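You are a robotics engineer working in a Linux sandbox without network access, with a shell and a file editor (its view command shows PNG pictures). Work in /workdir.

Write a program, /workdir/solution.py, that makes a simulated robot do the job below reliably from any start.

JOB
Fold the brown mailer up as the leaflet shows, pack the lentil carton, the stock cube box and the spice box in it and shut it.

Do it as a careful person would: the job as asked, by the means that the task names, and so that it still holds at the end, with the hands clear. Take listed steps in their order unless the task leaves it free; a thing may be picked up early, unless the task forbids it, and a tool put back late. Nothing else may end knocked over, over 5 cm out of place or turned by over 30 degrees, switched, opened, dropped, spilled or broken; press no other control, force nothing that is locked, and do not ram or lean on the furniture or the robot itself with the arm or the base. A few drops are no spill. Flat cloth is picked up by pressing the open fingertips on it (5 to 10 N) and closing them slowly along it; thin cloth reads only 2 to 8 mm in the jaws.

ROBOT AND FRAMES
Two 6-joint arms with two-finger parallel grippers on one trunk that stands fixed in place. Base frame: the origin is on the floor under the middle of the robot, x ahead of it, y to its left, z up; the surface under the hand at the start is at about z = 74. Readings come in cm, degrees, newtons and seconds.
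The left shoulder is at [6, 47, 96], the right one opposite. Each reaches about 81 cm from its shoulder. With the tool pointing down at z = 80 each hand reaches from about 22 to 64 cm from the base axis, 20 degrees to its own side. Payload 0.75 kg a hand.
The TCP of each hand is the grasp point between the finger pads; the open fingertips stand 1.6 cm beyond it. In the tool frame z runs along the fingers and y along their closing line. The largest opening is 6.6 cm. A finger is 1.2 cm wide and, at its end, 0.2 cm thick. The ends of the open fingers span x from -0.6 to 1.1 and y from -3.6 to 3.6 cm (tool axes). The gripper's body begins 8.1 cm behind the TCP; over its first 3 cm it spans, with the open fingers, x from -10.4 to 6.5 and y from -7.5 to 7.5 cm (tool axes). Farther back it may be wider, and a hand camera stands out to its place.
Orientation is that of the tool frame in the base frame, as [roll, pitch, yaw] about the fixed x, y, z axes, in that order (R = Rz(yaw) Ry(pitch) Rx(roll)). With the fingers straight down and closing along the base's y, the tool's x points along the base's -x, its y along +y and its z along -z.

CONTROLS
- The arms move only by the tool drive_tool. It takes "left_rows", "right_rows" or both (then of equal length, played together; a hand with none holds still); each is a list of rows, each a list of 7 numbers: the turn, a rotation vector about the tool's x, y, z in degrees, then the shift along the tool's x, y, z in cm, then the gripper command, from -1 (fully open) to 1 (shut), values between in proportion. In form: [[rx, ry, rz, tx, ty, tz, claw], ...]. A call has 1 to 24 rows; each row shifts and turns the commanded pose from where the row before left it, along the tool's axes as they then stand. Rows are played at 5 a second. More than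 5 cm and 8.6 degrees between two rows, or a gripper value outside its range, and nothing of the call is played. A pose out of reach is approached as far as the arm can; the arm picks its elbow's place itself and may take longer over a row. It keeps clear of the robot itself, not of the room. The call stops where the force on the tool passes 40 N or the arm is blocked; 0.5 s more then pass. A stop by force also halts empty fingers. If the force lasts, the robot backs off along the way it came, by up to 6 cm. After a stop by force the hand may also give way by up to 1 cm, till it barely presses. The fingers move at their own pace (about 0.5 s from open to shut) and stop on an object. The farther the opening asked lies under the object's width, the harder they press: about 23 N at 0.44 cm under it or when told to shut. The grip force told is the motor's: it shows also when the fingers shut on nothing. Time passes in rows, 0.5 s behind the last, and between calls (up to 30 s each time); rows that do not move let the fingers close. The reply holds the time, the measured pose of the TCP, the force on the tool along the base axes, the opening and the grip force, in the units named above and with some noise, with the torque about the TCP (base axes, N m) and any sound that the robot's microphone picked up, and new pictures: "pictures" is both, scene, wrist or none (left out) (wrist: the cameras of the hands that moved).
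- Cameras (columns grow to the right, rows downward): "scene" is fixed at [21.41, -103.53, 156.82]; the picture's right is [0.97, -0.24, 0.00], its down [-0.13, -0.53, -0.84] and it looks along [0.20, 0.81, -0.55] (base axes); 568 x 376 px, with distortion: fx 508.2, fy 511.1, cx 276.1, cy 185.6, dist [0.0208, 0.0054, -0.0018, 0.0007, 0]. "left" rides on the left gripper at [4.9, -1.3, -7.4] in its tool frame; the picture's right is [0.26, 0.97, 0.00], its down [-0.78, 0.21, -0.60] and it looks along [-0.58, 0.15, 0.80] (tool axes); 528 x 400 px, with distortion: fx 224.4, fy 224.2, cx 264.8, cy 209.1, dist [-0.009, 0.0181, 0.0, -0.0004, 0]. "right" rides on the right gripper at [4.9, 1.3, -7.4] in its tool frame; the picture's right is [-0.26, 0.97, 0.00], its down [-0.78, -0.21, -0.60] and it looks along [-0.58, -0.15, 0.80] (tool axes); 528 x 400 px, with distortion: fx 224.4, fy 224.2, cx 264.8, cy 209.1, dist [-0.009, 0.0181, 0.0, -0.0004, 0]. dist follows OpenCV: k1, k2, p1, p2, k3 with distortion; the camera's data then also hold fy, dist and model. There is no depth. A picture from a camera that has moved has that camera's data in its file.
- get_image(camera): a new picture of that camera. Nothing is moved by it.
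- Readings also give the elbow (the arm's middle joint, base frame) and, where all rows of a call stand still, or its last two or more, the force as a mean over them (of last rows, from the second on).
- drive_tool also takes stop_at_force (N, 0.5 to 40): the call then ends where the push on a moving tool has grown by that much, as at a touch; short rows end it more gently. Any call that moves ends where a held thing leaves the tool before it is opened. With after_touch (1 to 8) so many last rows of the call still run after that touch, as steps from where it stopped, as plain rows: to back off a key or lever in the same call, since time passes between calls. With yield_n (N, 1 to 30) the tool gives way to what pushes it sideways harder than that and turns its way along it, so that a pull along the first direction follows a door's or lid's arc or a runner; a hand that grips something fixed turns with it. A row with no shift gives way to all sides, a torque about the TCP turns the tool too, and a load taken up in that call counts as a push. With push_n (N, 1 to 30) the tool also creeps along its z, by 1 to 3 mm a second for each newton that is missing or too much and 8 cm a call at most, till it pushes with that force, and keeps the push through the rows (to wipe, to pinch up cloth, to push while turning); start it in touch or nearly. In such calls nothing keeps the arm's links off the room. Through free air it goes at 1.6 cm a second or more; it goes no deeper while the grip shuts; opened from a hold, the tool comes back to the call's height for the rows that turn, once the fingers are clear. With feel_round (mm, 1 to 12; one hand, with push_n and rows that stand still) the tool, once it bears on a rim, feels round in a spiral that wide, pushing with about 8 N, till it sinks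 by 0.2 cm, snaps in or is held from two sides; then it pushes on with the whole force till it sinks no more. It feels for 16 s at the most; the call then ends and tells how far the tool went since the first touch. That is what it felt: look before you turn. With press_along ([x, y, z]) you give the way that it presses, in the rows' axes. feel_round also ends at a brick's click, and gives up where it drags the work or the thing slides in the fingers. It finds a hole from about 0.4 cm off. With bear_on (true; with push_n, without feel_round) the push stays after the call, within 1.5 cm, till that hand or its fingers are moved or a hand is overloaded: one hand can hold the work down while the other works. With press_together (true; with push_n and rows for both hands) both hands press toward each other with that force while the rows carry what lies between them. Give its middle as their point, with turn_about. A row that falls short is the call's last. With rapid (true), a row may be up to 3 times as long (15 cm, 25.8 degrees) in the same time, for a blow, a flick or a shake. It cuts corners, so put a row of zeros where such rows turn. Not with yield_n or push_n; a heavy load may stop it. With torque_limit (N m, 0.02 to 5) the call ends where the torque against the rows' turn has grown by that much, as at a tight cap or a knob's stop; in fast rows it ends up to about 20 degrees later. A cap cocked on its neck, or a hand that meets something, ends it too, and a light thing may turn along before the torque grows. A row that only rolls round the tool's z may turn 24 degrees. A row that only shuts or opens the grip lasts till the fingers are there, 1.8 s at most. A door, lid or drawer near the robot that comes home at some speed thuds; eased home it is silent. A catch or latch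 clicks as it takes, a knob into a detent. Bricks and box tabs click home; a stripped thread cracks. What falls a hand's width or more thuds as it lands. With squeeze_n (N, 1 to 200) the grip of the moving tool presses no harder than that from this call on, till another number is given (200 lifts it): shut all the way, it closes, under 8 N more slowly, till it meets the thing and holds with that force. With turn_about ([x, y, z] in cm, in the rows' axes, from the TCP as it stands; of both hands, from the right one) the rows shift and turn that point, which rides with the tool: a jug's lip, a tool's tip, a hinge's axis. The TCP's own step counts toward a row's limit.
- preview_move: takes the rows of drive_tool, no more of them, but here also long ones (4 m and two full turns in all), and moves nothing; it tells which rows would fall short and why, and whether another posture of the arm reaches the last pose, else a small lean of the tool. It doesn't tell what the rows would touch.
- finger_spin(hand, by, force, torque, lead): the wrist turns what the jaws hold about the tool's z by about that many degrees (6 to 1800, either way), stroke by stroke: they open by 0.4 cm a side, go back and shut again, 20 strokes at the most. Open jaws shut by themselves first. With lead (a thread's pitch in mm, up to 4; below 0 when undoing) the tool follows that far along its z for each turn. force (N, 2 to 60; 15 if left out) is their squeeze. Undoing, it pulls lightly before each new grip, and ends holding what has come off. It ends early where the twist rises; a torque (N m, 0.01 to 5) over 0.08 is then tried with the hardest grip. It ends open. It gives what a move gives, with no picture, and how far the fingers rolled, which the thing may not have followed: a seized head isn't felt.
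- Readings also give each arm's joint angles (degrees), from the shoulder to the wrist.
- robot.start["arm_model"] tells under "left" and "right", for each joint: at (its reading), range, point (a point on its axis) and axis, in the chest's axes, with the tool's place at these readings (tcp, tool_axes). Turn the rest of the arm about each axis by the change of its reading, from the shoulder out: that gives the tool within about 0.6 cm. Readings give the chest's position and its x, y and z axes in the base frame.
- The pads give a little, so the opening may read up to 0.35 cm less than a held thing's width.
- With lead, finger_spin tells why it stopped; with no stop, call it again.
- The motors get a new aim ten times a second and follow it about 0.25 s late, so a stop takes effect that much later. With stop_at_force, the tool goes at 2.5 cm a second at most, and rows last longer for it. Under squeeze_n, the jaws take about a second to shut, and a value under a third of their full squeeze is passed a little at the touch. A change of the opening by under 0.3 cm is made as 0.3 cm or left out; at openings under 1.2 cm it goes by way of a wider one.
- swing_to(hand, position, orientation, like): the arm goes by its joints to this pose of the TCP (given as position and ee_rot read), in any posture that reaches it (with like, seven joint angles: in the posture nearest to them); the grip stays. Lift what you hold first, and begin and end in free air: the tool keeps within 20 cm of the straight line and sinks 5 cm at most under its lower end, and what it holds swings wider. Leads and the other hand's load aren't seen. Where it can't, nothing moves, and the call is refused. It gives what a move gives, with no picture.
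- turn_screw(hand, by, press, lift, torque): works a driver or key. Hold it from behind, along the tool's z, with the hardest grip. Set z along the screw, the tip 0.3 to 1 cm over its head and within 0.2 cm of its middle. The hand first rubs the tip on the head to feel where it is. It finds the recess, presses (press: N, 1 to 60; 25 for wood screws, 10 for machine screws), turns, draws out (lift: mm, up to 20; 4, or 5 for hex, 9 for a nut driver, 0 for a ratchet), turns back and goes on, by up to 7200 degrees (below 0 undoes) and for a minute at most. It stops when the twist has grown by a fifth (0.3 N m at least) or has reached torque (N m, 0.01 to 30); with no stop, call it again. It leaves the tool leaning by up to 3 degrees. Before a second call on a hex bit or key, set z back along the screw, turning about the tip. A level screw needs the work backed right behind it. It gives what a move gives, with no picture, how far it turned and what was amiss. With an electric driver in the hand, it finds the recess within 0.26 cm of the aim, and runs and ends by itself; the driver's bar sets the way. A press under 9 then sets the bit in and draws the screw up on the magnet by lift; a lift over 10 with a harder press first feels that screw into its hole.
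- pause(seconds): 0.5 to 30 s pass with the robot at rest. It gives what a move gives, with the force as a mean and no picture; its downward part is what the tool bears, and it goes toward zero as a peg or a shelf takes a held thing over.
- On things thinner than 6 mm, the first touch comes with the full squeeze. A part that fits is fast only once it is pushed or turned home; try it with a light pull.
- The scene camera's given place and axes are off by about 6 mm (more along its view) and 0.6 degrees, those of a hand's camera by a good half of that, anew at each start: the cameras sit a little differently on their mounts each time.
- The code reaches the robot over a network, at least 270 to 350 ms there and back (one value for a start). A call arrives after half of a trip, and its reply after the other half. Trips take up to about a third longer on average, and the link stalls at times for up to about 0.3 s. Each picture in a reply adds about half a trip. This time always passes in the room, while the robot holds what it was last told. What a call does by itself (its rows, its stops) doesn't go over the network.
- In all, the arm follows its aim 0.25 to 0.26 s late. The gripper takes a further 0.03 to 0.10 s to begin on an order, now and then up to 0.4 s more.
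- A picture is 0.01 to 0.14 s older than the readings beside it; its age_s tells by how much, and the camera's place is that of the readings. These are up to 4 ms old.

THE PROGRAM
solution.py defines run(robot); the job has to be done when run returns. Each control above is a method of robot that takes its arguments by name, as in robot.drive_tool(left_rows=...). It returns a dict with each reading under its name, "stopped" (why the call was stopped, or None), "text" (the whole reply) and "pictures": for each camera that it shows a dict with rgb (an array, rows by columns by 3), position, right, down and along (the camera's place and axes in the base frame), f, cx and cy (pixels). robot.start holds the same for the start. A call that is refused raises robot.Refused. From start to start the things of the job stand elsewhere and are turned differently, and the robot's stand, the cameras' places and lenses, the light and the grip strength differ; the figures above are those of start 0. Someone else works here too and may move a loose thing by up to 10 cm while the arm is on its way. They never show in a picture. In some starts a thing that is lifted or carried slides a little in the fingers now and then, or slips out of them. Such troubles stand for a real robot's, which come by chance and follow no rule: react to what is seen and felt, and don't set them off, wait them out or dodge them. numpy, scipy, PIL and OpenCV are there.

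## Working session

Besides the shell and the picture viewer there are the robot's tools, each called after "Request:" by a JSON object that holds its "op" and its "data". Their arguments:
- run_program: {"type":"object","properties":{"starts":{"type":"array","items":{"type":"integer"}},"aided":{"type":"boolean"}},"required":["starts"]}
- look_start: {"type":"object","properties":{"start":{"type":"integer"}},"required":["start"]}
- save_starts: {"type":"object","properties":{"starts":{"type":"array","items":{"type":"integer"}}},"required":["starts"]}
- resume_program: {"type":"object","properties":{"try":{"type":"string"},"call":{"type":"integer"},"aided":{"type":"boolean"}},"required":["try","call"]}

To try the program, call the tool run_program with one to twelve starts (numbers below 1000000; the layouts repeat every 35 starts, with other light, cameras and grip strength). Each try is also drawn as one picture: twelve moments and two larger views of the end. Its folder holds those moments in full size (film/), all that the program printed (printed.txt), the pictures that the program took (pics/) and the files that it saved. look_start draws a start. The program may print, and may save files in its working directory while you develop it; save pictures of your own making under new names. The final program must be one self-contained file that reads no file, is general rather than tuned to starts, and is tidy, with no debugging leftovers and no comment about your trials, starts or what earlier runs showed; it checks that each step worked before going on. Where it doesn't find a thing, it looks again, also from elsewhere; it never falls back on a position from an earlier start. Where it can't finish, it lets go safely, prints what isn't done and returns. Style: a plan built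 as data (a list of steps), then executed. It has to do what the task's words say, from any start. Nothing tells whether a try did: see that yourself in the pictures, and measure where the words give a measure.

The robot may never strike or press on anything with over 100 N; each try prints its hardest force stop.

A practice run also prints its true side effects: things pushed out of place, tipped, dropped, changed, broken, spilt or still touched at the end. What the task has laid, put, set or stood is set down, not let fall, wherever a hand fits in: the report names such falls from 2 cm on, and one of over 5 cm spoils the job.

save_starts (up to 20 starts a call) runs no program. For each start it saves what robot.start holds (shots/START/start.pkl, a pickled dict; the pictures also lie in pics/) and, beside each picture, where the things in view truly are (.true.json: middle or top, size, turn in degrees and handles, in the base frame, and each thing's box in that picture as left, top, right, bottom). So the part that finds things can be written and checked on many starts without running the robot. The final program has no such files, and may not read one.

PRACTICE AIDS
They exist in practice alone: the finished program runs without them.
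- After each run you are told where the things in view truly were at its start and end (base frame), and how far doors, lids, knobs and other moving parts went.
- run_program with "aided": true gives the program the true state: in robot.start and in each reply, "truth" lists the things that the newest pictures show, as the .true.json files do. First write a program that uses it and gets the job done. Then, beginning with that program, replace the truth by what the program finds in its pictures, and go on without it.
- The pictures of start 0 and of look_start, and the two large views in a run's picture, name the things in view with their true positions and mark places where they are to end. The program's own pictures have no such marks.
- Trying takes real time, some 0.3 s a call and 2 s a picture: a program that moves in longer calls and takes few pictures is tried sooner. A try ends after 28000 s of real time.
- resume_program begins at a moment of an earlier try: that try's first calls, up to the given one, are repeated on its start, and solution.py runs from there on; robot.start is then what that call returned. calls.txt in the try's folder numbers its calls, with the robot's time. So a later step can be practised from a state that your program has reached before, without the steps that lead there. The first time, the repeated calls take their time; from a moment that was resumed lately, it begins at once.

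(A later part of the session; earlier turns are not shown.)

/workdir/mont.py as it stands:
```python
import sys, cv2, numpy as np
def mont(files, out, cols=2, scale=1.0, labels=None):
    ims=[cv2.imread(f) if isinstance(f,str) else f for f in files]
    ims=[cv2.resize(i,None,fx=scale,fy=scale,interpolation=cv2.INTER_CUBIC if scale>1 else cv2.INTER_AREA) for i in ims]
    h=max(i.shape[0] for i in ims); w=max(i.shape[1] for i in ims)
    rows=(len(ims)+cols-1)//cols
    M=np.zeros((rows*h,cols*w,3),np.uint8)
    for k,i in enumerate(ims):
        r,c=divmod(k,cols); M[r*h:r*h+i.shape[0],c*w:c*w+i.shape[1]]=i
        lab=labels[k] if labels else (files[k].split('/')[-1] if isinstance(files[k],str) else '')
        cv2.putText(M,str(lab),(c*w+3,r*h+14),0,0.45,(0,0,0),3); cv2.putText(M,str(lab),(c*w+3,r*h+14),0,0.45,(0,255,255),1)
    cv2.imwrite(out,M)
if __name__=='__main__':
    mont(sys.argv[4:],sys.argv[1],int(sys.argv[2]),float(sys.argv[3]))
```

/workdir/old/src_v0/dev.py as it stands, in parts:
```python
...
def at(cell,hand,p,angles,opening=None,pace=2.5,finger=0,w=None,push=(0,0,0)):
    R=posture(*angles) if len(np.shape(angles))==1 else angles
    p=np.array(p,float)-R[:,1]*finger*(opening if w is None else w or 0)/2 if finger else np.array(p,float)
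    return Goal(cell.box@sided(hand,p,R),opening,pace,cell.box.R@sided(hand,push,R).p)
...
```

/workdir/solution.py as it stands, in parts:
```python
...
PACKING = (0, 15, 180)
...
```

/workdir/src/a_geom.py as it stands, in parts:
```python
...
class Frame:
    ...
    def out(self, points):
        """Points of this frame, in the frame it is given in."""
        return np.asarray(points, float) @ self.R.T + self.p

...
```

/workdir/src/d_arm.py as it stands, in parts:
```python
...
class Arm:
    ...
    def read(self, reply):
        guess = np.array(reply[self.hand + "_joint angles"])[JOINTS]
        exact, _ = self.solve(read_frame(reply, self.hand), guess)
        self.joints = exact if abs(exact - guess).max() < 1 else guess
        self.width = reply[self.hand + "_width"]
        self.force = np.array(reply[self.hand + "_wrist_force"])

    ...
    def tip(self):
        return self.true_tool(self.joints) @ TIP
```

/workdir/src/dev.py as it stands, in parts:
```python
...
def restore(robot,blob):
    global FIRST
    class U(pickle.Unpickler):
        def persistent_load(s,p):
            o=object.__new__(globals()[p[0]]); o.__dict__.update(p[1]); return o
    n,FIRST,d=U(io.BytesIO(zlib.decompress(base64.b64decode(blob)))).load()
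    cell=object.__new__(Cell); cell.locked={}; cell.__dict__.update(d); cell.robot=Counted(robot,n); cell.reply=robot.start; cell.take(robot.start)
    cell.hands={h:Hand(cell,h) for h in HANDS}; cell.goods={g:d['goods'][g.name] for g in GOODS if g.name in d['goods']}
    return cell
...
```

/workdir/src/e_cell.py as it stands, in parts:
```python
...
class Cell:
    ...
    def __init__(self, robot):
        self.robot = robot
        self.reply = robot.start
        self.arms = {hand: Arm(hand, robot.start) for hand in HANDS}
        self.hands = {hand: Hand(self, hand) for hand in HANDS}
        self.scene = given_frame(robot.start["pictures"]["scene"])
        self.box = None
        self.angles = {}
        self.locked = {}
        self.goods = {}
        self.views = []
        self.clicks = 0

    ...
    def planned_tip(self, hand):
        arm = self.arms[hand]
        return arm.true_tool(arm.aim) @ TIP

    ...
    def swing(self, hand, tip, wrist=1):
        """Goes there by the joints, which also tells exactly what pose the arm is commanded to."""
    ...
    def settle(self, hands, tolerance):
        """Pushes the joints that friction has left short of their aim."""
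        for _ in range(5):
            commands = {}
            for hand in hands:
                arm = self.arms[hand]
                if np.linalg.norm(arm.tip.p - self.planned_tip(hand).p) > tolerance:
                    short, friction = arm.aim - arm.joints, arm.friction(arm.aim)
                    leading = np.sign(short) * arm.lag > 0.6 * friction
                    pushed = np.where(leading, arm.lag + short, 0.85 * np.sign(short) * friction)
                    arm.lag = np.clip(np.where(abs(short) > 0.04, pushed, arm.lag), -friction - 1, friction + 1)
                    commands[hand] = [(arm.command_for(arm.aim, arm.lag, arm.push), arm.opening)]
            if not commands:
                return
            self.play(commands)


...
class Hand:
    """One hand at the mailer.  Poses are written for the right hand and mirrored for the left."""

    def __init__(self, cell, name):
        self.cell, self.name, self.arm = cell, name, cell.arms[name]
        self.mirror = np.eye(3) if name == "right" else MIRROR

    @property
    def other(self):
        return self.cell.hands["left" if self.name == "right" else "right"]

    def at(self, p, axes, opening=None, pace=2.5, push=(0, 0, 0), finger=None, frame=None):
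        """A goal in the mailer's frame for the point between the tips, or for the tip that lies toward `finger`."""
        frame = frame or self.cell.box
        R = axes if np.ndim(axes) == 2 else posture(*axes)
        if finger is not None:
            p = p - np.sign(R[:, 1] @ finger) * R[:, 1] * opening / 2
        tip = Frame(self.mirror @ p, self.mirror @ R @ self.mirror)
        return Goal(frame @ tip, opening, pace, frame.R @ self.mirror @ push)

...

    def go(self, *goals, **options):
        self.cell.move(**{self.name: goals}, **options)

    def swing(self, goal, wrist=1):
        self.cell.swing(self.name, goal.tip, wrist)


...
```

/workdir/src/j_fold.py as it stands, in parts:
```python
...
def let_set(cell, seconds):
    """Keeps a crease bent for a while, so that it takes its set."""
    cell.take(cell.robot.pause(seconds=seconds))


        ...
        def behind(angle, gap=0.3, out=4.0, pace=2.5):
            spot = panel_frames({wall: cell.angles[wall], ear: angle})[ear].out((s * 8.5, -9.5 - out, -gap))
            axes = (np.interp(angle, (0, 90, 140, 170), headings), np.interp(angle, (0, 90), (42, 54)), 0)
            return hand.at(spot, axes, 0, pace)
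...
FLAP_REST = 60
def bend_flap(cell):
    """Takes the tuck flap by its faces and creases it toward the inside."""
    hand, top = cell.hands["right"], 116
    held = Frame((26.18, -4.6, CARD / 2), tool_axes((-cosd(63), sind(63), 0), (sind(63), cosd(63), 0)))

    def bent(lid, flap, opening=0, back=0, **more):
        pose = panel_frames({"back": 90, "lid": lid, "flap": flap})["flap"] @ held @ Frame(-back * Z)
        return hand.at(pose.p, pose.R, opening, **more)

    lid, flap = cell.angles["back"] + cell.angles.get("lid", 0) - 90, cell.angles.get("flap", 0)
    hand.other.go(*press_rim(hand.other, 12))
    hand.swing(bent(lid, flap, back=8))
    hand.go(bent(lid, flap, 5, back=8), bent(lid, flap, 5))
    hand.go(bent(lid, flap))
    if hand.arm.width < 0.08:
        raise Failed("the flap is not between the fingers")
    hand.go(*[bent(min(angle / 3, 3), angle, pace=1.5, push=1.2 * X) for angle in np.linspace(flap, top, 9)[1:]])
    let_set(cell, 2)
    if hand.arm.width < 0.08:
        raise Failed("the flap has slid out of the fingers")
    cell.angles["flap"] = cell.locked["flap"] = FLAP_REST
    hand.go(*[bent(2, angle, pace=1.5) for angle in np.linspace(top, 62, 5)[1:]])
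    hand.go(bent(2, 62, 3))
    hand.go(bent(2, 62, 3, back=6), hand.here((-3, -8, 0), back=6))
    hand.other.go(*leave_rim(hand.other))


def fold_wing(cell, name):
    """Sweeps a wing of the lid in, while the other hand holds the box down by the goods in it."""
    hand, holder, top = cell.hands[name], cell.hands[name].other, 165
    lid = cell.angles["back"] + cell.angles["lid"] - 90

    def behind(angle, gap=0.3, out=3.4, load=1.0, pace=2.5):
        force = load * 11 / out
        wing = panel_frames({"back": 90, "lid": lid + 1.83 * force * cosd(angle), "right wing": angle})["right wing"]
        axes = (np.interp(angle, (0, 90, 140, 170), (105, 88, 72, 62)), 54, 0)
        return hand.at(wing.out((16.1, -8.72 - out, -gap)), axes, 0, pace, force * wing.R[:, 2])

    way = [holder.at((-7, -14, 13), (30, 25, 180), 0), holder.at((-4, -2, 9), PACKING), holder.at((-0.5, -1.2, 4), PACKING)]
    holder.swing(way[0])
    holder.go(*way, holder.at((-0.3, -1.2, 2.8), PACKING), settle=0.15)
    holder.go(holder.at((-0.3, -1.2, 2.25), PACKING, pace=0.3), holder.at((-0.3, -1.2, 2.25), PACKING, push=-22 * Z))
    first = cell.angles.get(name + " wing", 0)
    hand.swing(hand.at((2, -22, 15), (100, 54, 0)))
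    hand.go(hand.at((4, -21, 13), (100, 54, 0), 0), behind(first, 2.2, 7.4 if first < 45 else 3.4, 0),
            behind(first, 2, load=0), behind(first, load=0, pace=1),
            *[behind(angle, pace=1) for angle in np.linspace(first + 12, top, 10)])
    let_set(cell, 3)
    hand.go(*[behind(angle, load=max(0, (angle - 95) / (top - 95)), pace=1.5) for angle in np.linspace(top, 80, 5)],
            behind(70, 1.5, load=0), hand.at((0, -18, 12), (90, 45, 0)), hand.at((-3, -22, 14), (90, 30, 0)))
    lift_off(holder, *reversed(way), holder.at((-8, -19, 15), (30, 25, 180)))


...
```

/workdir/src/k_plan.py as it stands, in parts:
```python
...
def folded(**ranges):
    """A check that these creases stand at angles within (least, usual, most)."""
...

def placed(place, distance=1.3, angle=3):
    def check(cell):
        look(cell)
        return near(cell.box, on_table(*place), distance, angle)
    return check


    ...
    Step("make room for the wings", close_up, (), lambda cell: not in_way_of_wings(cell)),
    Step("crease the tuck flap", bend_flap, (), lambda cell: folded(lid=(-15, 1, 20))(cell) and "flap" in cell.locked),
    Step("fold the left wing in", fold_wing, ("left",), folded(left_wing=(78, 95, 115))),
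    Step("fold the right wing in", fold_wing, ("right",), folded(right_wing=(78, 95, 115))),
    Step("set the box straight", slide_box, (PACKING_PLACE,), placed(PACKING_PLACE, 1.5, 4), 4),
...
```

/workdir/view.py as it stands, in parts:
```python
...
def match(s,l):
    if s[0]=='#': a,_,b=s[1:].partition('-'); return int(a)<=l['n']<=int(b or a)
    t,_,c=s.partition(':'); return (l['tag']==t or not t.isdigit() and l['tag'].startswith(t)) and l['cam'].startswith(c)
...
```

```bash
cd /workdir && cut -c1-230 runs/067_start2/dev.txt | sed 's/Rt=8. Ri=9.//; s/Lt=9. //; s/Li=8. //' | sed -n 8,40p; python3 view.py 67.2 fold | tail -1
```

```text
   [fold1579] [ 0.2 -0.7] -3.8 t0  | l [-0.2  1.1  2.2] e[ 0.1 -0.1 -0.1] w0.0 F[-1.  1. 20.]
   [fold1582] [ 0.2 -0.7] -3.8 t0  | l [-0.2  1.1  2.2] e[ 0.1 -0.1 -0.1] w0.0 F[-1.  0. 21.]
   [fold1582] [ 0.2 -0.7] -3.8 t0  | l [-0.2  1.1  2.2] e[ 0.1 -0.1 -0.1] w0.0 F[ 0. -0. 21.] r [  8.2 -16.1  10.2] e[-0.2 -0.  -0.1] w0.0 F[-7. -2.  2.]
   [fold1582] [ 0.2 -0.7] -3.9 t0  | l [-0.2  1.2  2.2] e[ 0.1 -0.  -0.1] w0.0 F[-1.  1. 21.] r [  8.1 -12.   10. ] e[-0.2  0.2 -0.2] w0.0 F[-6. -4.  2.]
   [fold1582] [ 0.2 -0.7] -3.9 t0 lid=0  | l [-0.2  1.2  2.2] e[ 0.1 -0.  -0.1] w0.0 F[-0.  1. 22.] r [  6.6 -12.2  10.3] e[ 0.1 -0.  -0. ] w0.0 F[10.  4. -4.]
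   [fold1582] [ 0.2 -0.7] -3.8 t0  Rw=8 | l [-0.2  1.2  2.2] e[ 0.1 -0.  -0.1] w0.0 F[-0. -0. 22.] r [  4.8 -11.8  10.2] e[-0.6  0.3 -0.1] w0.0 F[10.  3. -5.]
   [fold1582] [ 0.2 -0.7] -4.3 t0 lid=10 Rt=80 Rw=9 | l [-0.2  1.2  2.2] e[ 0.1 -0.  -0.1] w0.0 F[-1.  0. 21.] r [  4.3 -11.8  10.3] e[-0.1  0.1  0. ] w0.0 F[11.  2.  0.]
   [fold1582] [ 0.2 -0.7] -4.3 t0  Rw=12 | l [-0.2  1.2  2.2] e[ 0.1 -0.  -0.1] w0.0 F[ 0.  0. 21.] r [  4.2 -11.8  10.4] e[ 0.6 -0.4  0.1] w0.0 F[12.  0. -1.]
   [fold1582] [ 0.2 -0.7] -4.3 t0  Rw=16 | l [-0.2  1.2  2.2] e[ 0.1 -0.  -0.1] w0.0 F[-1. -0. 21.] r [  4.2 -11.4  10.6] e[ 1.1 -0.8  0.2] w0.0 F[11. -1. -3.]
   [fold1582] [ 0.2 -0.7] -4.3 t0  Rw=20 | l [-0.2  1.2  2.2] e[ 0.1 -0.  -0.1] w0.0 F[ 0.  1. 21.] r [  4.3 -10.8  10.7] e[ 1.5 -1.1  0.3] w0.0 F[12. -2. -0.]
   [fold1582] [ 0.2 -0.7] -4.3 t0 lid=10  Rw=26 | l [-0.2  1.2  2.2] e[ 0.1 -0.  -0.1] w0.0 F[-1.  1. 21.] r [  4.5 -10.2  10.8] e[ 1.8 -1.5  0.3] w0.0 F[11. -3. -3.]
   [fold1582] [ 0.2 -0.7] -4.3 t0 lid=10  Rw=33 | l [-0.2  1.2  2.2] e[ 0.1 -0.  -0. ] w0.0 F[-1.  0. 22.] r [ 5.  -9.4 10.8] e[ 2.  -1.6  0.2] w0.0 F[ 9. -4. -3.]
   [fold1582] [ 0.2 -0.7] -4.3 t0 lid=10  Rw=30 | l [-0.2  1.2  2.2] e[ 0.1 -0.  -0. ] w0.0 F[-1.  0. 21.] r [ 5.8 -8.9 10.8] e[ 2.2 -2.1  0.2] w0.0 F[ 3. -7. -3.]
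   [fold1582] [ 0.2 -0.7] -4.3 t0 lid=10  Rw=34 | l [-0.2  1.2  2.2] e[ 0.1 -0.  -0. ] w0.0 F[-1.  1. 22.] r [ 6.8 -8.1 10.7] e[ 2.5 -2.   0.1] w0.0 F[ -1. -10.   4.]
   [fold1582] [ 0.2 -0.7] -4.3 t0 lid=10  Rw=35 | l [-0.2  1.2  2.2] e[ 0.1 -0.  -0. ] w0.0 F[-1. -0. 21.] r [ 7.9 -7.7 10.4] e[ 2.6 -2.2 -0.1] w0.0 F[-3. -9.  3.]
   [fold1586] [ 0.2 -0.7] -4.3 t0 lid=10  Rw=35 | l [-0.2  1.2  2.2] e[ 0.1  0.  -0. ] w0.0 F[-1.  0. 21.] r [ 7.9 -7.7 10.4] e[ 2.6 -2.1 -0.1] w0.0 F[-1. -9.  3.]
   [fold1586] [-0.3 -0.9] -7.2 t0 lid=10  Rw=31 | l [-0.6  1.   2.2] e[-0.3 -0.2 -0. ] w0.0 F[-1.  1. 25.] r [ 6.2 -7.8 10.6] e[ 2.2 -1.6  0. ] w0.0 F[12.  4. -6.]
   [fold1586] [-0.7 -1.2] -9.5 t0 lid=10 flap=55 Rt=80 Rw=22 | l [-0.9  0.8  2.2] e[-0.6 -0.4 -0. ] w0.0 F[-1.  0. 24.] r [ 4.7 -8.3 10.9] e[ 1.6 -1.   0.3] w0.0 F[10.  3. -5.]
   [fold1586] [-0.7 -1.2] -9.7 t0 lid=11  Rw=20 | l [-0.9  0.8  2.2] e[-0.6 -0.4 -0. ] w0.0 F[-2.  0. 22.] r [ 3.7 -8.9 10.8] e[ 1.  -0.4  0.3] w0.0 F[ 0. -2.  2.]
   [fold1586] [-0.7 -1.2] -9.7 t0 lid=9  Rw=18 | l [-0.9  0.8  2.2] e[-0.6 -0.4 -0. ] w0.0 F[-2. -2. 22.] r [ 3.4 -9.9 10.6] e[ 0.5 -0.2  0.1] w0.0 F[-3. -2.  2.]
   [fold1586] [-0.7 -1.2] -9.7 t0  Rw=18 | l [-0.8  0.8  2.2] e[-0.5 -0.4 -0. ] w0.0 F[-1. -1. 22.] r [  3.5 -11.5  10.3] e[ 0.  -0.  -0.1] w0.0 F[-6. -2.  2.]
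   [fold1586] [-0.7 -1.2] -9.7 t0 lid=2  Rw=18 | l [-0.8  0.8  2.2] e[-0.5 -0.4 -0. ] w0.0 F[-2. -0. 22.]
   [fold1586] [-0.7 -1.2] -9.7 t0 lid=2 Lw=78  | l [-0.8  0.8  2.2] e[-0.5 -0.4 -0. ] w0.0 F[-3. -1. 22.]
   [fold1588] [-0.7 -1.2] -9.7 t0 lid=2 Lw=78  | l [-0.7  0.8  2.2] e[-0.4 -0.4 -0. ] w0.0 F[-2.  1.  9.]
   [fold1588] [-0.7 -1.2] -9.7 t0 lid=2 Lw=78  Rw=18 | l [-0.1  1.5  3.6] e[ 0.2  0.3 -0.1] w0.0 F[ 1. -1. -4.]
   [fold1588] [-0.7 -1.2] -9.7 t0 lid=2 Lw=78  Rw=18 | l [-0.5  1.3  3.8] e[-0.   0.1 -0.2] w0.0 F[ 6. -9. -5.]
   [fold1588] [-0.7 -1.2] -9.7 t0 lid=2 flap=52 Lw=78 Rt=80 Rw=18 | l [-4.   2.   8.9] e[-0.  -0.  -0.1] w0.0 F[  4. -10.  -3.]
   [fold1588] [-0.7 -1.2] -9.7 t0 Lw=78  Rw=18 |
   [fold1588] [-0.7 -1.2] -9.8 t0 lid=2 flap=52 Lw=78 Rt=80 Rw=18 |
  look [37.6  0.7] -10.6 q[0.73] err [ 0. -0.] 0.0 flap=60/52 Lw=91/78 Rt=90/80 Ri=90/99 Rw=18/18
FAILED at 27 fold the right wing in: it does not look right
runs/067_start2 34
```

View /workdir/v/a.png

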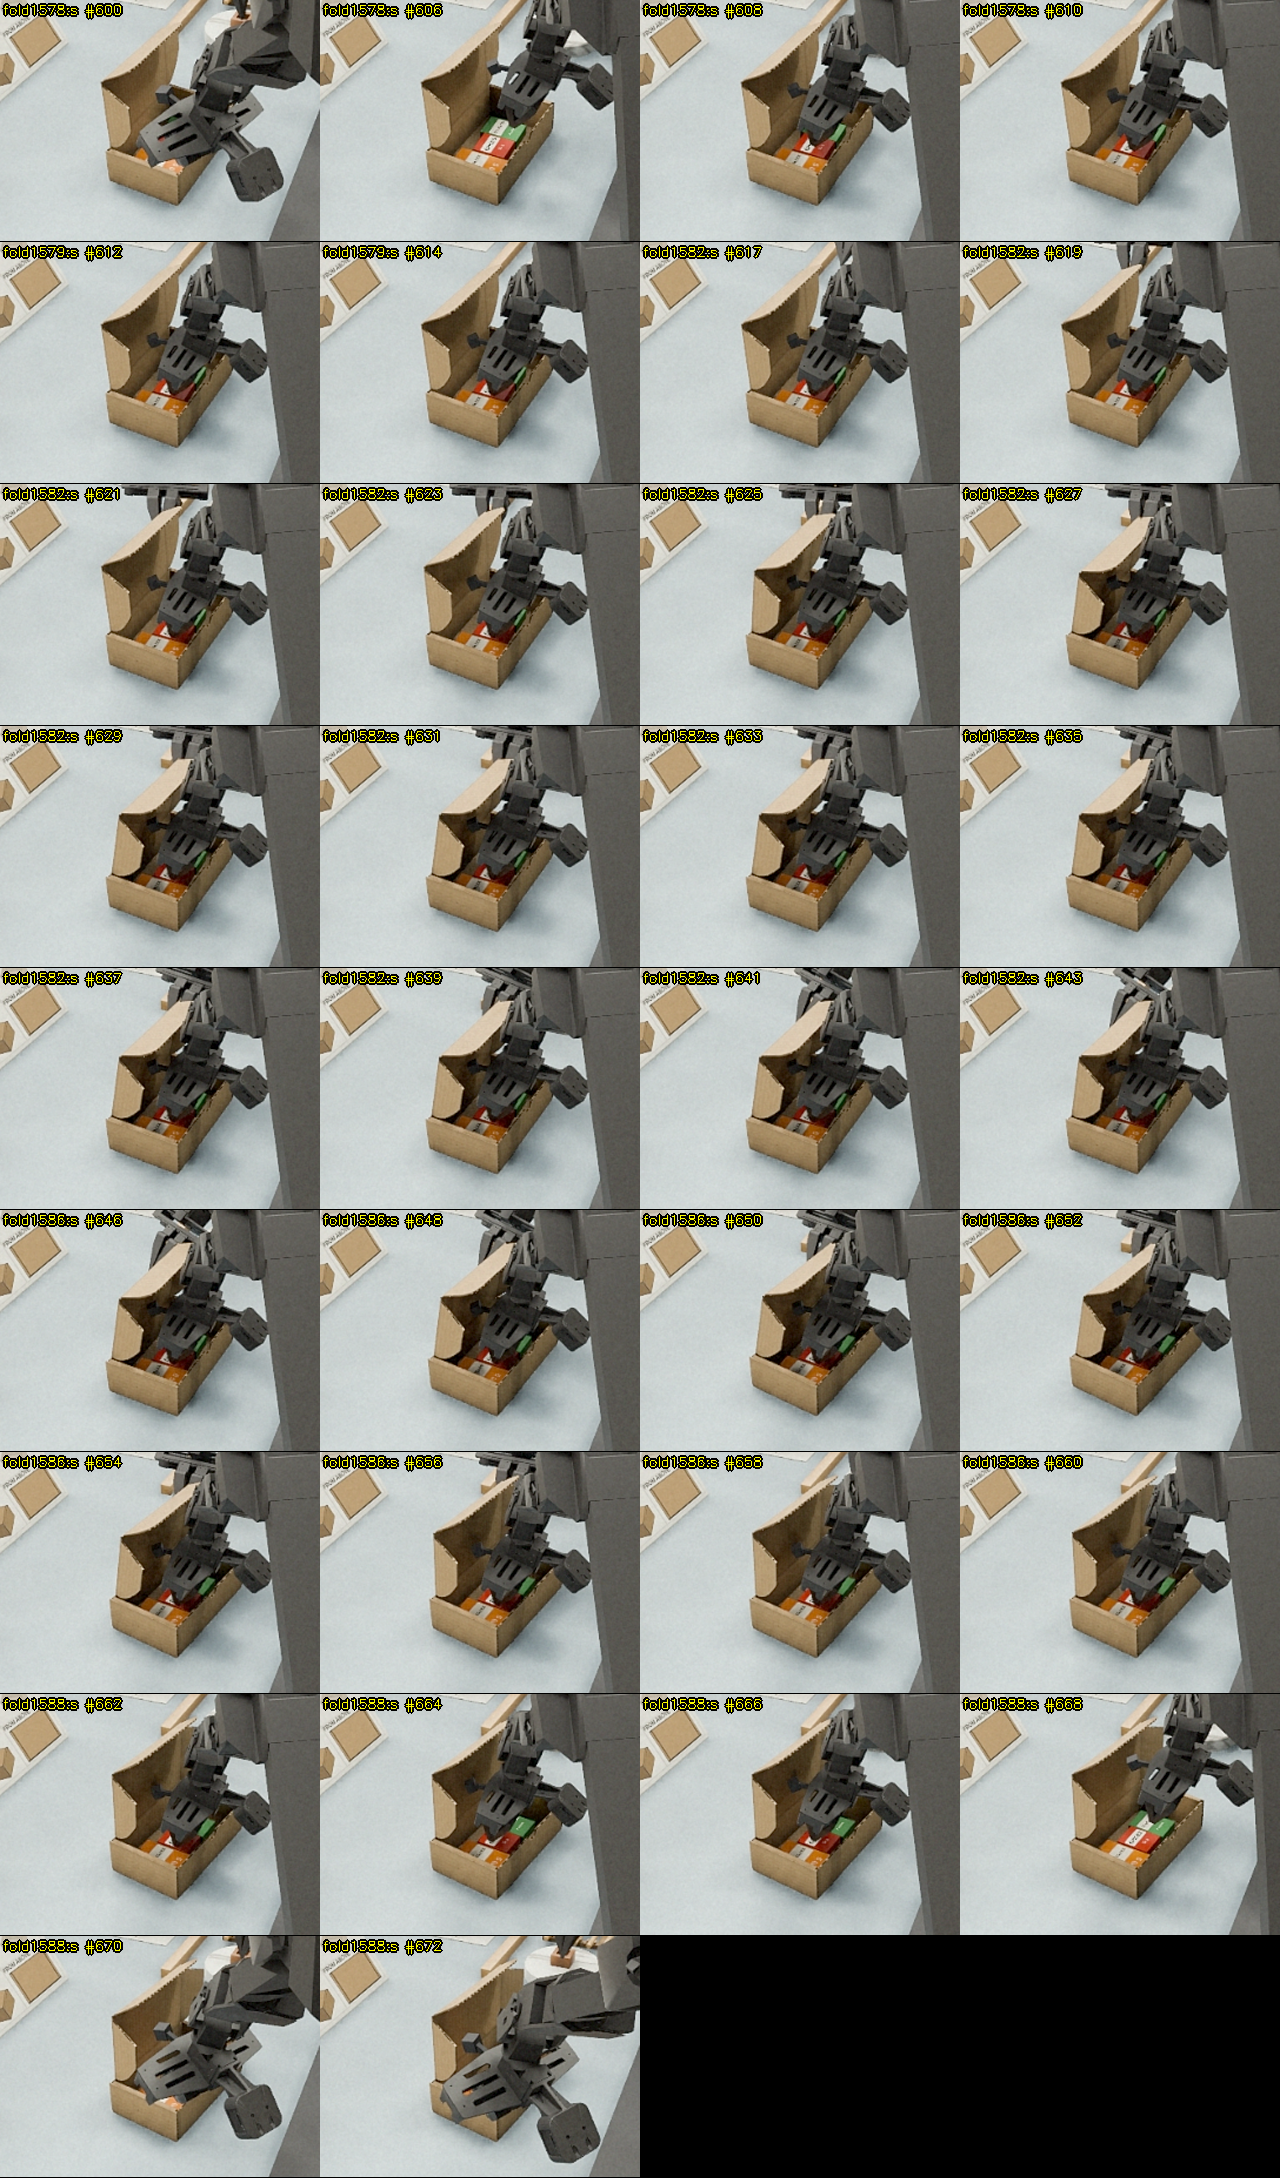

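```bash
cd /workdir && awk '/^26 /{f=1} f' runs/066_start0/dev.txt | cut -c1-200; python3 view.py 66.0 27 -o
```

```text
26 fold the left wing in #626
  try
  look [38.6  1.1] -0.6 q[0.77] err [-0.  0.] 0.3 Lw=91/94
27 fold the right wing in #644
  try
  look [37.8  0.7] -5.5 q[0.78] err [ 0. -0.] -0.2 Rw=102/37
28 set the box straight #660
  try
  look [38.4  1.2] -1.6 q[0.73] err [-0.  -0.1] 0.4 Rw=101/37
29 shut the lid #672
  try
  look [36.7  1.1] -0.7 q[0.76] err [ 0.  -0.1] 0.2 lid=53/51 flap=61/64 Ri=90/84 Rw=101/-4
  try
  look [39.6  0.9] 7.4 q[0.83] err [-0.1 -0.1] 0.2 lid=55/53 flap=58/59 Ri=90/84 Rw=101/-4
  try
  look [42.3  1.1] 13.8 q[0.8] err [-0.1 -0.1] 0.1 lid=55/54 flap=59/58 Ri=90/84 Rw=102/-4
FAILED at 29 shut the lid: it does not look right
runs/066_start0 3
```

View /workdir/v/a.png

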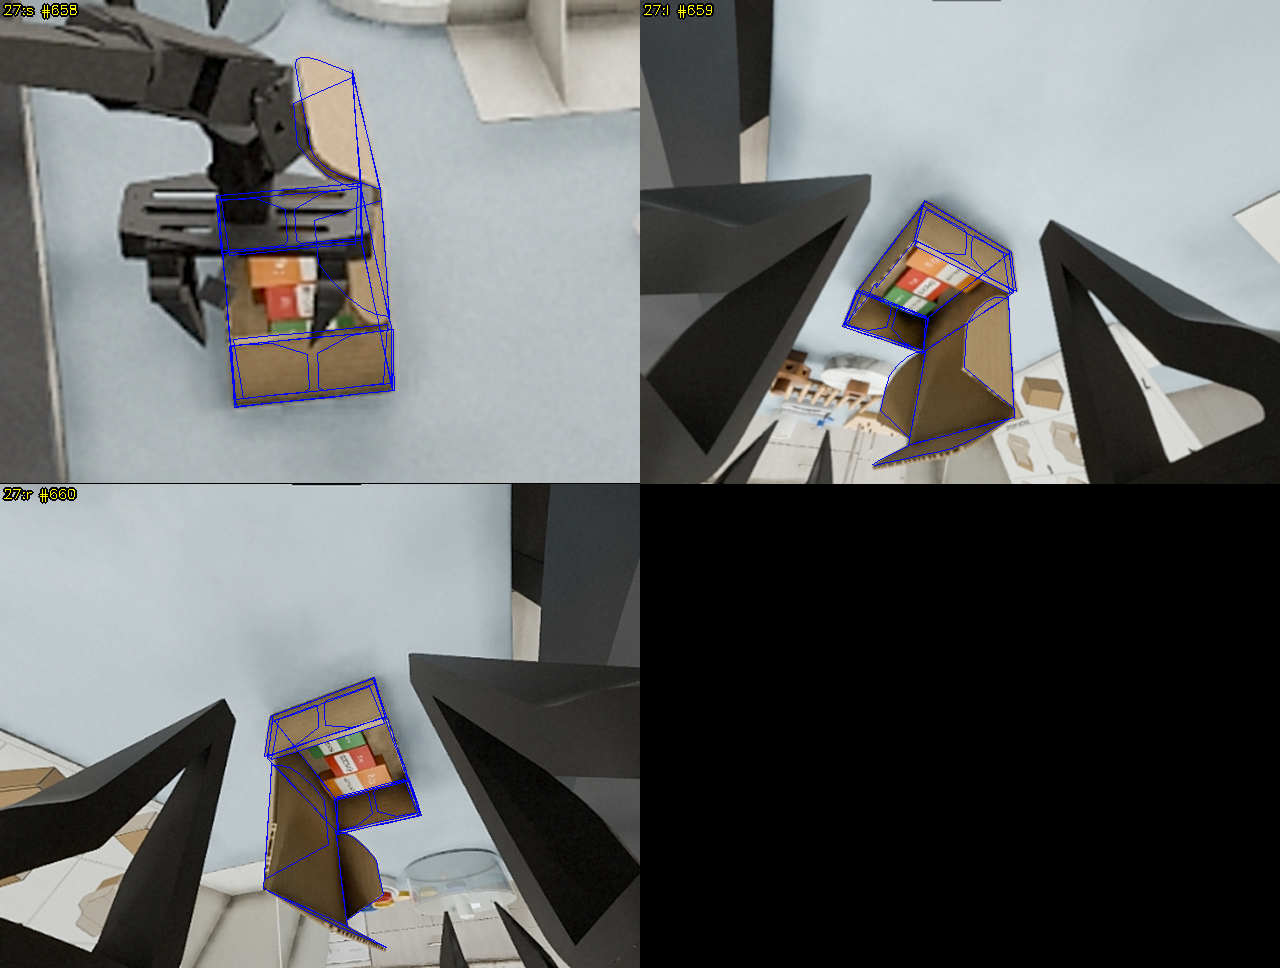

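```bash
cd /workdir && cat > sub.py <<'E'
def sub(path,a,b,n=1):
    path=path if '/' in path else __import__('glob').glob(f'/workdir/src/{path}_*.py')[0]
    s=open(path).read(); assert s.count(a)>=1,(path,a); open(path,'w').write(s.replace(a,b) if n==0 else s.replace(a,b,n))
E
python3 - <<'E'
from sub import sub
sub('j','''        force = load * 11 / out
''','''        force = load * np.interp(angle, (60, 120), (17, 12)) / out
''')
sub('j','''    way = [holder.at((-7, -14, 13), (30, 25, 180), 0), holder.at((-4, -2, 9), PACKING), holder.at((-0.5, -1.2, 4), PACKING)]
    holder.swing(way[0])
    holder.go(*way, holder.at((-0.3, -1.2, 2.8), PACKING), settle=0.15)
    holder.go(holder.at((-0.3, -1.2, 2.25), PACKING, pace=0.3), holder.at((-0.3, -1.2, 2.25), PACKING, push=-22 * Z))
    first = cell.angles.get(name + " wing", 0)
    hand.swing(hand.at((2, -22, 15), (100, 54, 0)))
    hand.go(hand.at((4, -21, 13), (100, 54, 0), 0), behind(first, 2.2, 7.4 if first < 45 else 3.4, 0),
            behind(first, 2, load=0), behind(first, load=0, pace=1),
            *[behind(angle, pace=1) for angle in np.linspace(first + 12, top, 10)])
    let_set(cell, 3)
''','''    def on_goods(z, **more):
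        return holder.at((-0.3, -0.7, z), (0, 19, 180), **more)

    way = [holder.at((-7, -14, 13), (30, 25, 180), 0), holder.at((-4, -2, 9), PACKING), on_goods(4)]
    holder.swing(way[0])
    holder.go(*way, on_goods(2.8), settle=0.15)
    holder.go(on_goods(2.25, pace=0.3), on_goods(2.25, push=-22 * Z))
    first = min(30, cell.angles.get(name + " wing", 0))
    hand.swing(hand.at((2, -22, 15), (100, 54, 0)))
    hand.go(hand.at((4, -21, 13), (100, 54, 0), 0), behind(0, 2.2, 7.4, 0), behind(0, 2, load=0),
            behind(first, load=0, pace=1), *[behind(angle, pace=0.6) for angle in np.linspace(first + 10, top, 10)])
    let_set(cell, 3)
    if hand.shortfall < 1.4:
        cell.felt.add(name + " wing")
''')
sub('e','''    def go(self, *goals''','''    @property
    def shortfall(self):
        return np.linalg.norm(self.arm.tip.p - self.cell.planned_tip(self.name).p)

    def go(self, *goals''')
sub('e','''                if np.linalg.norm(arm.tip.p - self.planned_tip(hand).p) > tolerance:''','''                if self.hands[hand].shortfall > tolerance:''')
sub('e','''        self.locked = {}
''','''        self.locked = {}
        self.felt = set()
''')
sub('j','''    cell.angles["flap"] = cell.locked["flap"] = FLAP_REST
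''','''    cell.angles["flap"] = cell.locked["flap"] = FLAP_REST
    cell.felt.add("flap")
''')
sub('k','''def placed(''','''def creased(name, **ranges):
    """A check for a crease that shows badly in pictures, so that the fingers must also have felt it give."""
    return lambda cell: folded(**ranges)(cell) and name in cell.felt


def placed(''')
sub('k','''lambda cell: folded(lid=(-15, 1, 20))(cell) and "flap" in cell.locked)''','''creased("flap", lid=(-15, 1, 20)))''')
sub('k','folded(left_wing=(78, 95, 115))','creased("left wing", left_wing=(78, 95, 115))')
sub('k','folded(right_wing=(78, 95, 115))','creased("right wing", right_wing=(78, 95, 115))')
sub('/workdir/src/dev.py','cell.locked={}; ','cell.locked={}; cell.felt=set(); ')
E
sed -n 60,100p dry.py
```

```text
    def look(cell,expected=None):
        cell.angles.update(expected or {}); ctx['tree']=cKDTree(card(cell.box,cell.angles))
        for h in cell.hands.values(): make_ready(h)
    G['let_set']=lambda *a:None; G['rough_fit']=lambda p,b,*a:(b,); G['fine_fit']=lambda p,b,*a:(b,0,1); G['look']=look; G['find_good']=lambda c,g:c.goods[g]; G['fit_good']=lambda c,p,g,guess:(guess,1)
    ctx['args']=(); look(cell); worst.clear()
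    for n,step in enumerate(PLAN):
        if n not in steps: continue
        ctx['n']=n; ctx['args']=step.arguments; before=cell.box
        try: step.action(cell,*step.arguments); ok=step.check(cell)
        except Failed as e: ok=f'FAILED {e} {[f.lineno for f in traceback.extract_tb(sys.exc_info()[2])][1:3]}'
        if step.action in (drag_blank,slide_box):
            for s in np.linspace(0,1,6):
                p=card(before.toward(cell.box,s),cell.angles); LOW.append(p[p[:,2]<TABLE+3]); keep('card-marble',cyl(p,40.8,-37,8,3)); keep('card-hub',cyl(p,26.8,-36,5,6))
                for g,pl in cell.goods.items(): keep('card-'+g.name[:5],good_gap(p,g,pl),3)
        if worst or ok is not True and ok is not np.True_ or verbose: print(i,n,step.words[:24],'' if ok is True or ok is np.True_ else ok,' '.join(f'{k}:{d:.1f}{l}' for k,(d,l) in worst.items()))
        worst.clear()
    return cell
if __name__=='__main__': dry(int(sys.argv[1]),len(sys.argv)>2)
```

```bash
cd /workdir && cat > t21.py <<'E'
import glob,re,numpy as np
for r in sorted(glob.glob('runs/0[3-9]*')):
    try: T=open(r+'/dev.txt').read().split('\n')
    except OSError: continue
    last=None; step=''; out=[]
    for l in T:
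        m=re.match(r'(\d+) (.*) #(\d+)$',l)
        if m: step=m[1]+' '+m[2][:14]
        m=re.match(r'  look \[(.*?)\] (\S+)',l)
        if m:
            p=np.array([float(x) for x in m[1].split()])
            if last is not None and np.linalg.norm(p-last)>3.3 and 'slide' not in step: out.append(f'{step} {last}->{p}')
            last=p
        if 'no longer' in l and 'FAILED:' in l: out.append(step+' moved')
    if out: print(r[5:],out)
E
python3 t21.py; for r in 066_start12 066_start7; do awk '/^0 /{f=1} /^5 /{f=0} f&&/look|^[0-9]/' runs/$r/dev.txt | cut -c1-120; done
```

```text
058_start14 ['20 pack the lenti moved']
062_start1 ['3 set the spice  moved']
065_start0 ['1 set the lentil moved']
065_start2 ['17 roll the right [42.5 13. ]->[32.4 -7. ]', '17 roll the right [32.4 -7. ]->[ 31.6 -12.8]']
065_start31 ['20 pack the lenti moved', '23 pack the spice moved']
065_start5 ['20 pack the lenti moved']
066_start12 ['20 pack the lenti moved']
066_start31 ['20 pack the lenti moved']
066_start34 ['17 roll the right [41.6 10.7]->[42.2 23.7]']
066_start7 ['2 set the stock  moved']
066_start9 ['3 set the spice  moved', '17 roll the right [41.5 10.7]->[42.5 23.7]', '17 roll the right [42.5 23.7]->[43.2 30. ]']
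0 find the blank #0
  look [34.9 -7.5] 7.8 q[0.92] gauge [0.5 0.2] -0.3 [1 1 1 1 2 1 2 1 2 1 2 2 3] err [ 0. -0.] 0.0
1 set the lentil carton aside #28
2 set the stock cube box aside #50
3 set the spice box aside #72
4 slide the blank between the hands #75
  look [34.3  0.2] 13.4 q[0.91] err [ 0. -0.] 0.2
  look [34.   1.3] 14.5 q[0.92] err [-0.1  0.1] 0.3
0 find the blank #0
  look [30.7  7.1] -18.9 q[0.89] gauge [ 0.1 -0.2] -0.2 [1 2 2 1 1 2 1 2 2 2 2 1 1] err [ 0. -0.] -0.0
1 set the lentil carton aside #28
2 set the stock cube box aside #49
3 set the spice box aside #66
4 slide the blank between the hands #87
  look [33.4  2.5] 9.2 q[0.93] err [ 0. -0.] 0.2
  look [33.8  1.7] 13.4 q[0.92] err [ 0.  -0.1] -0.3
```

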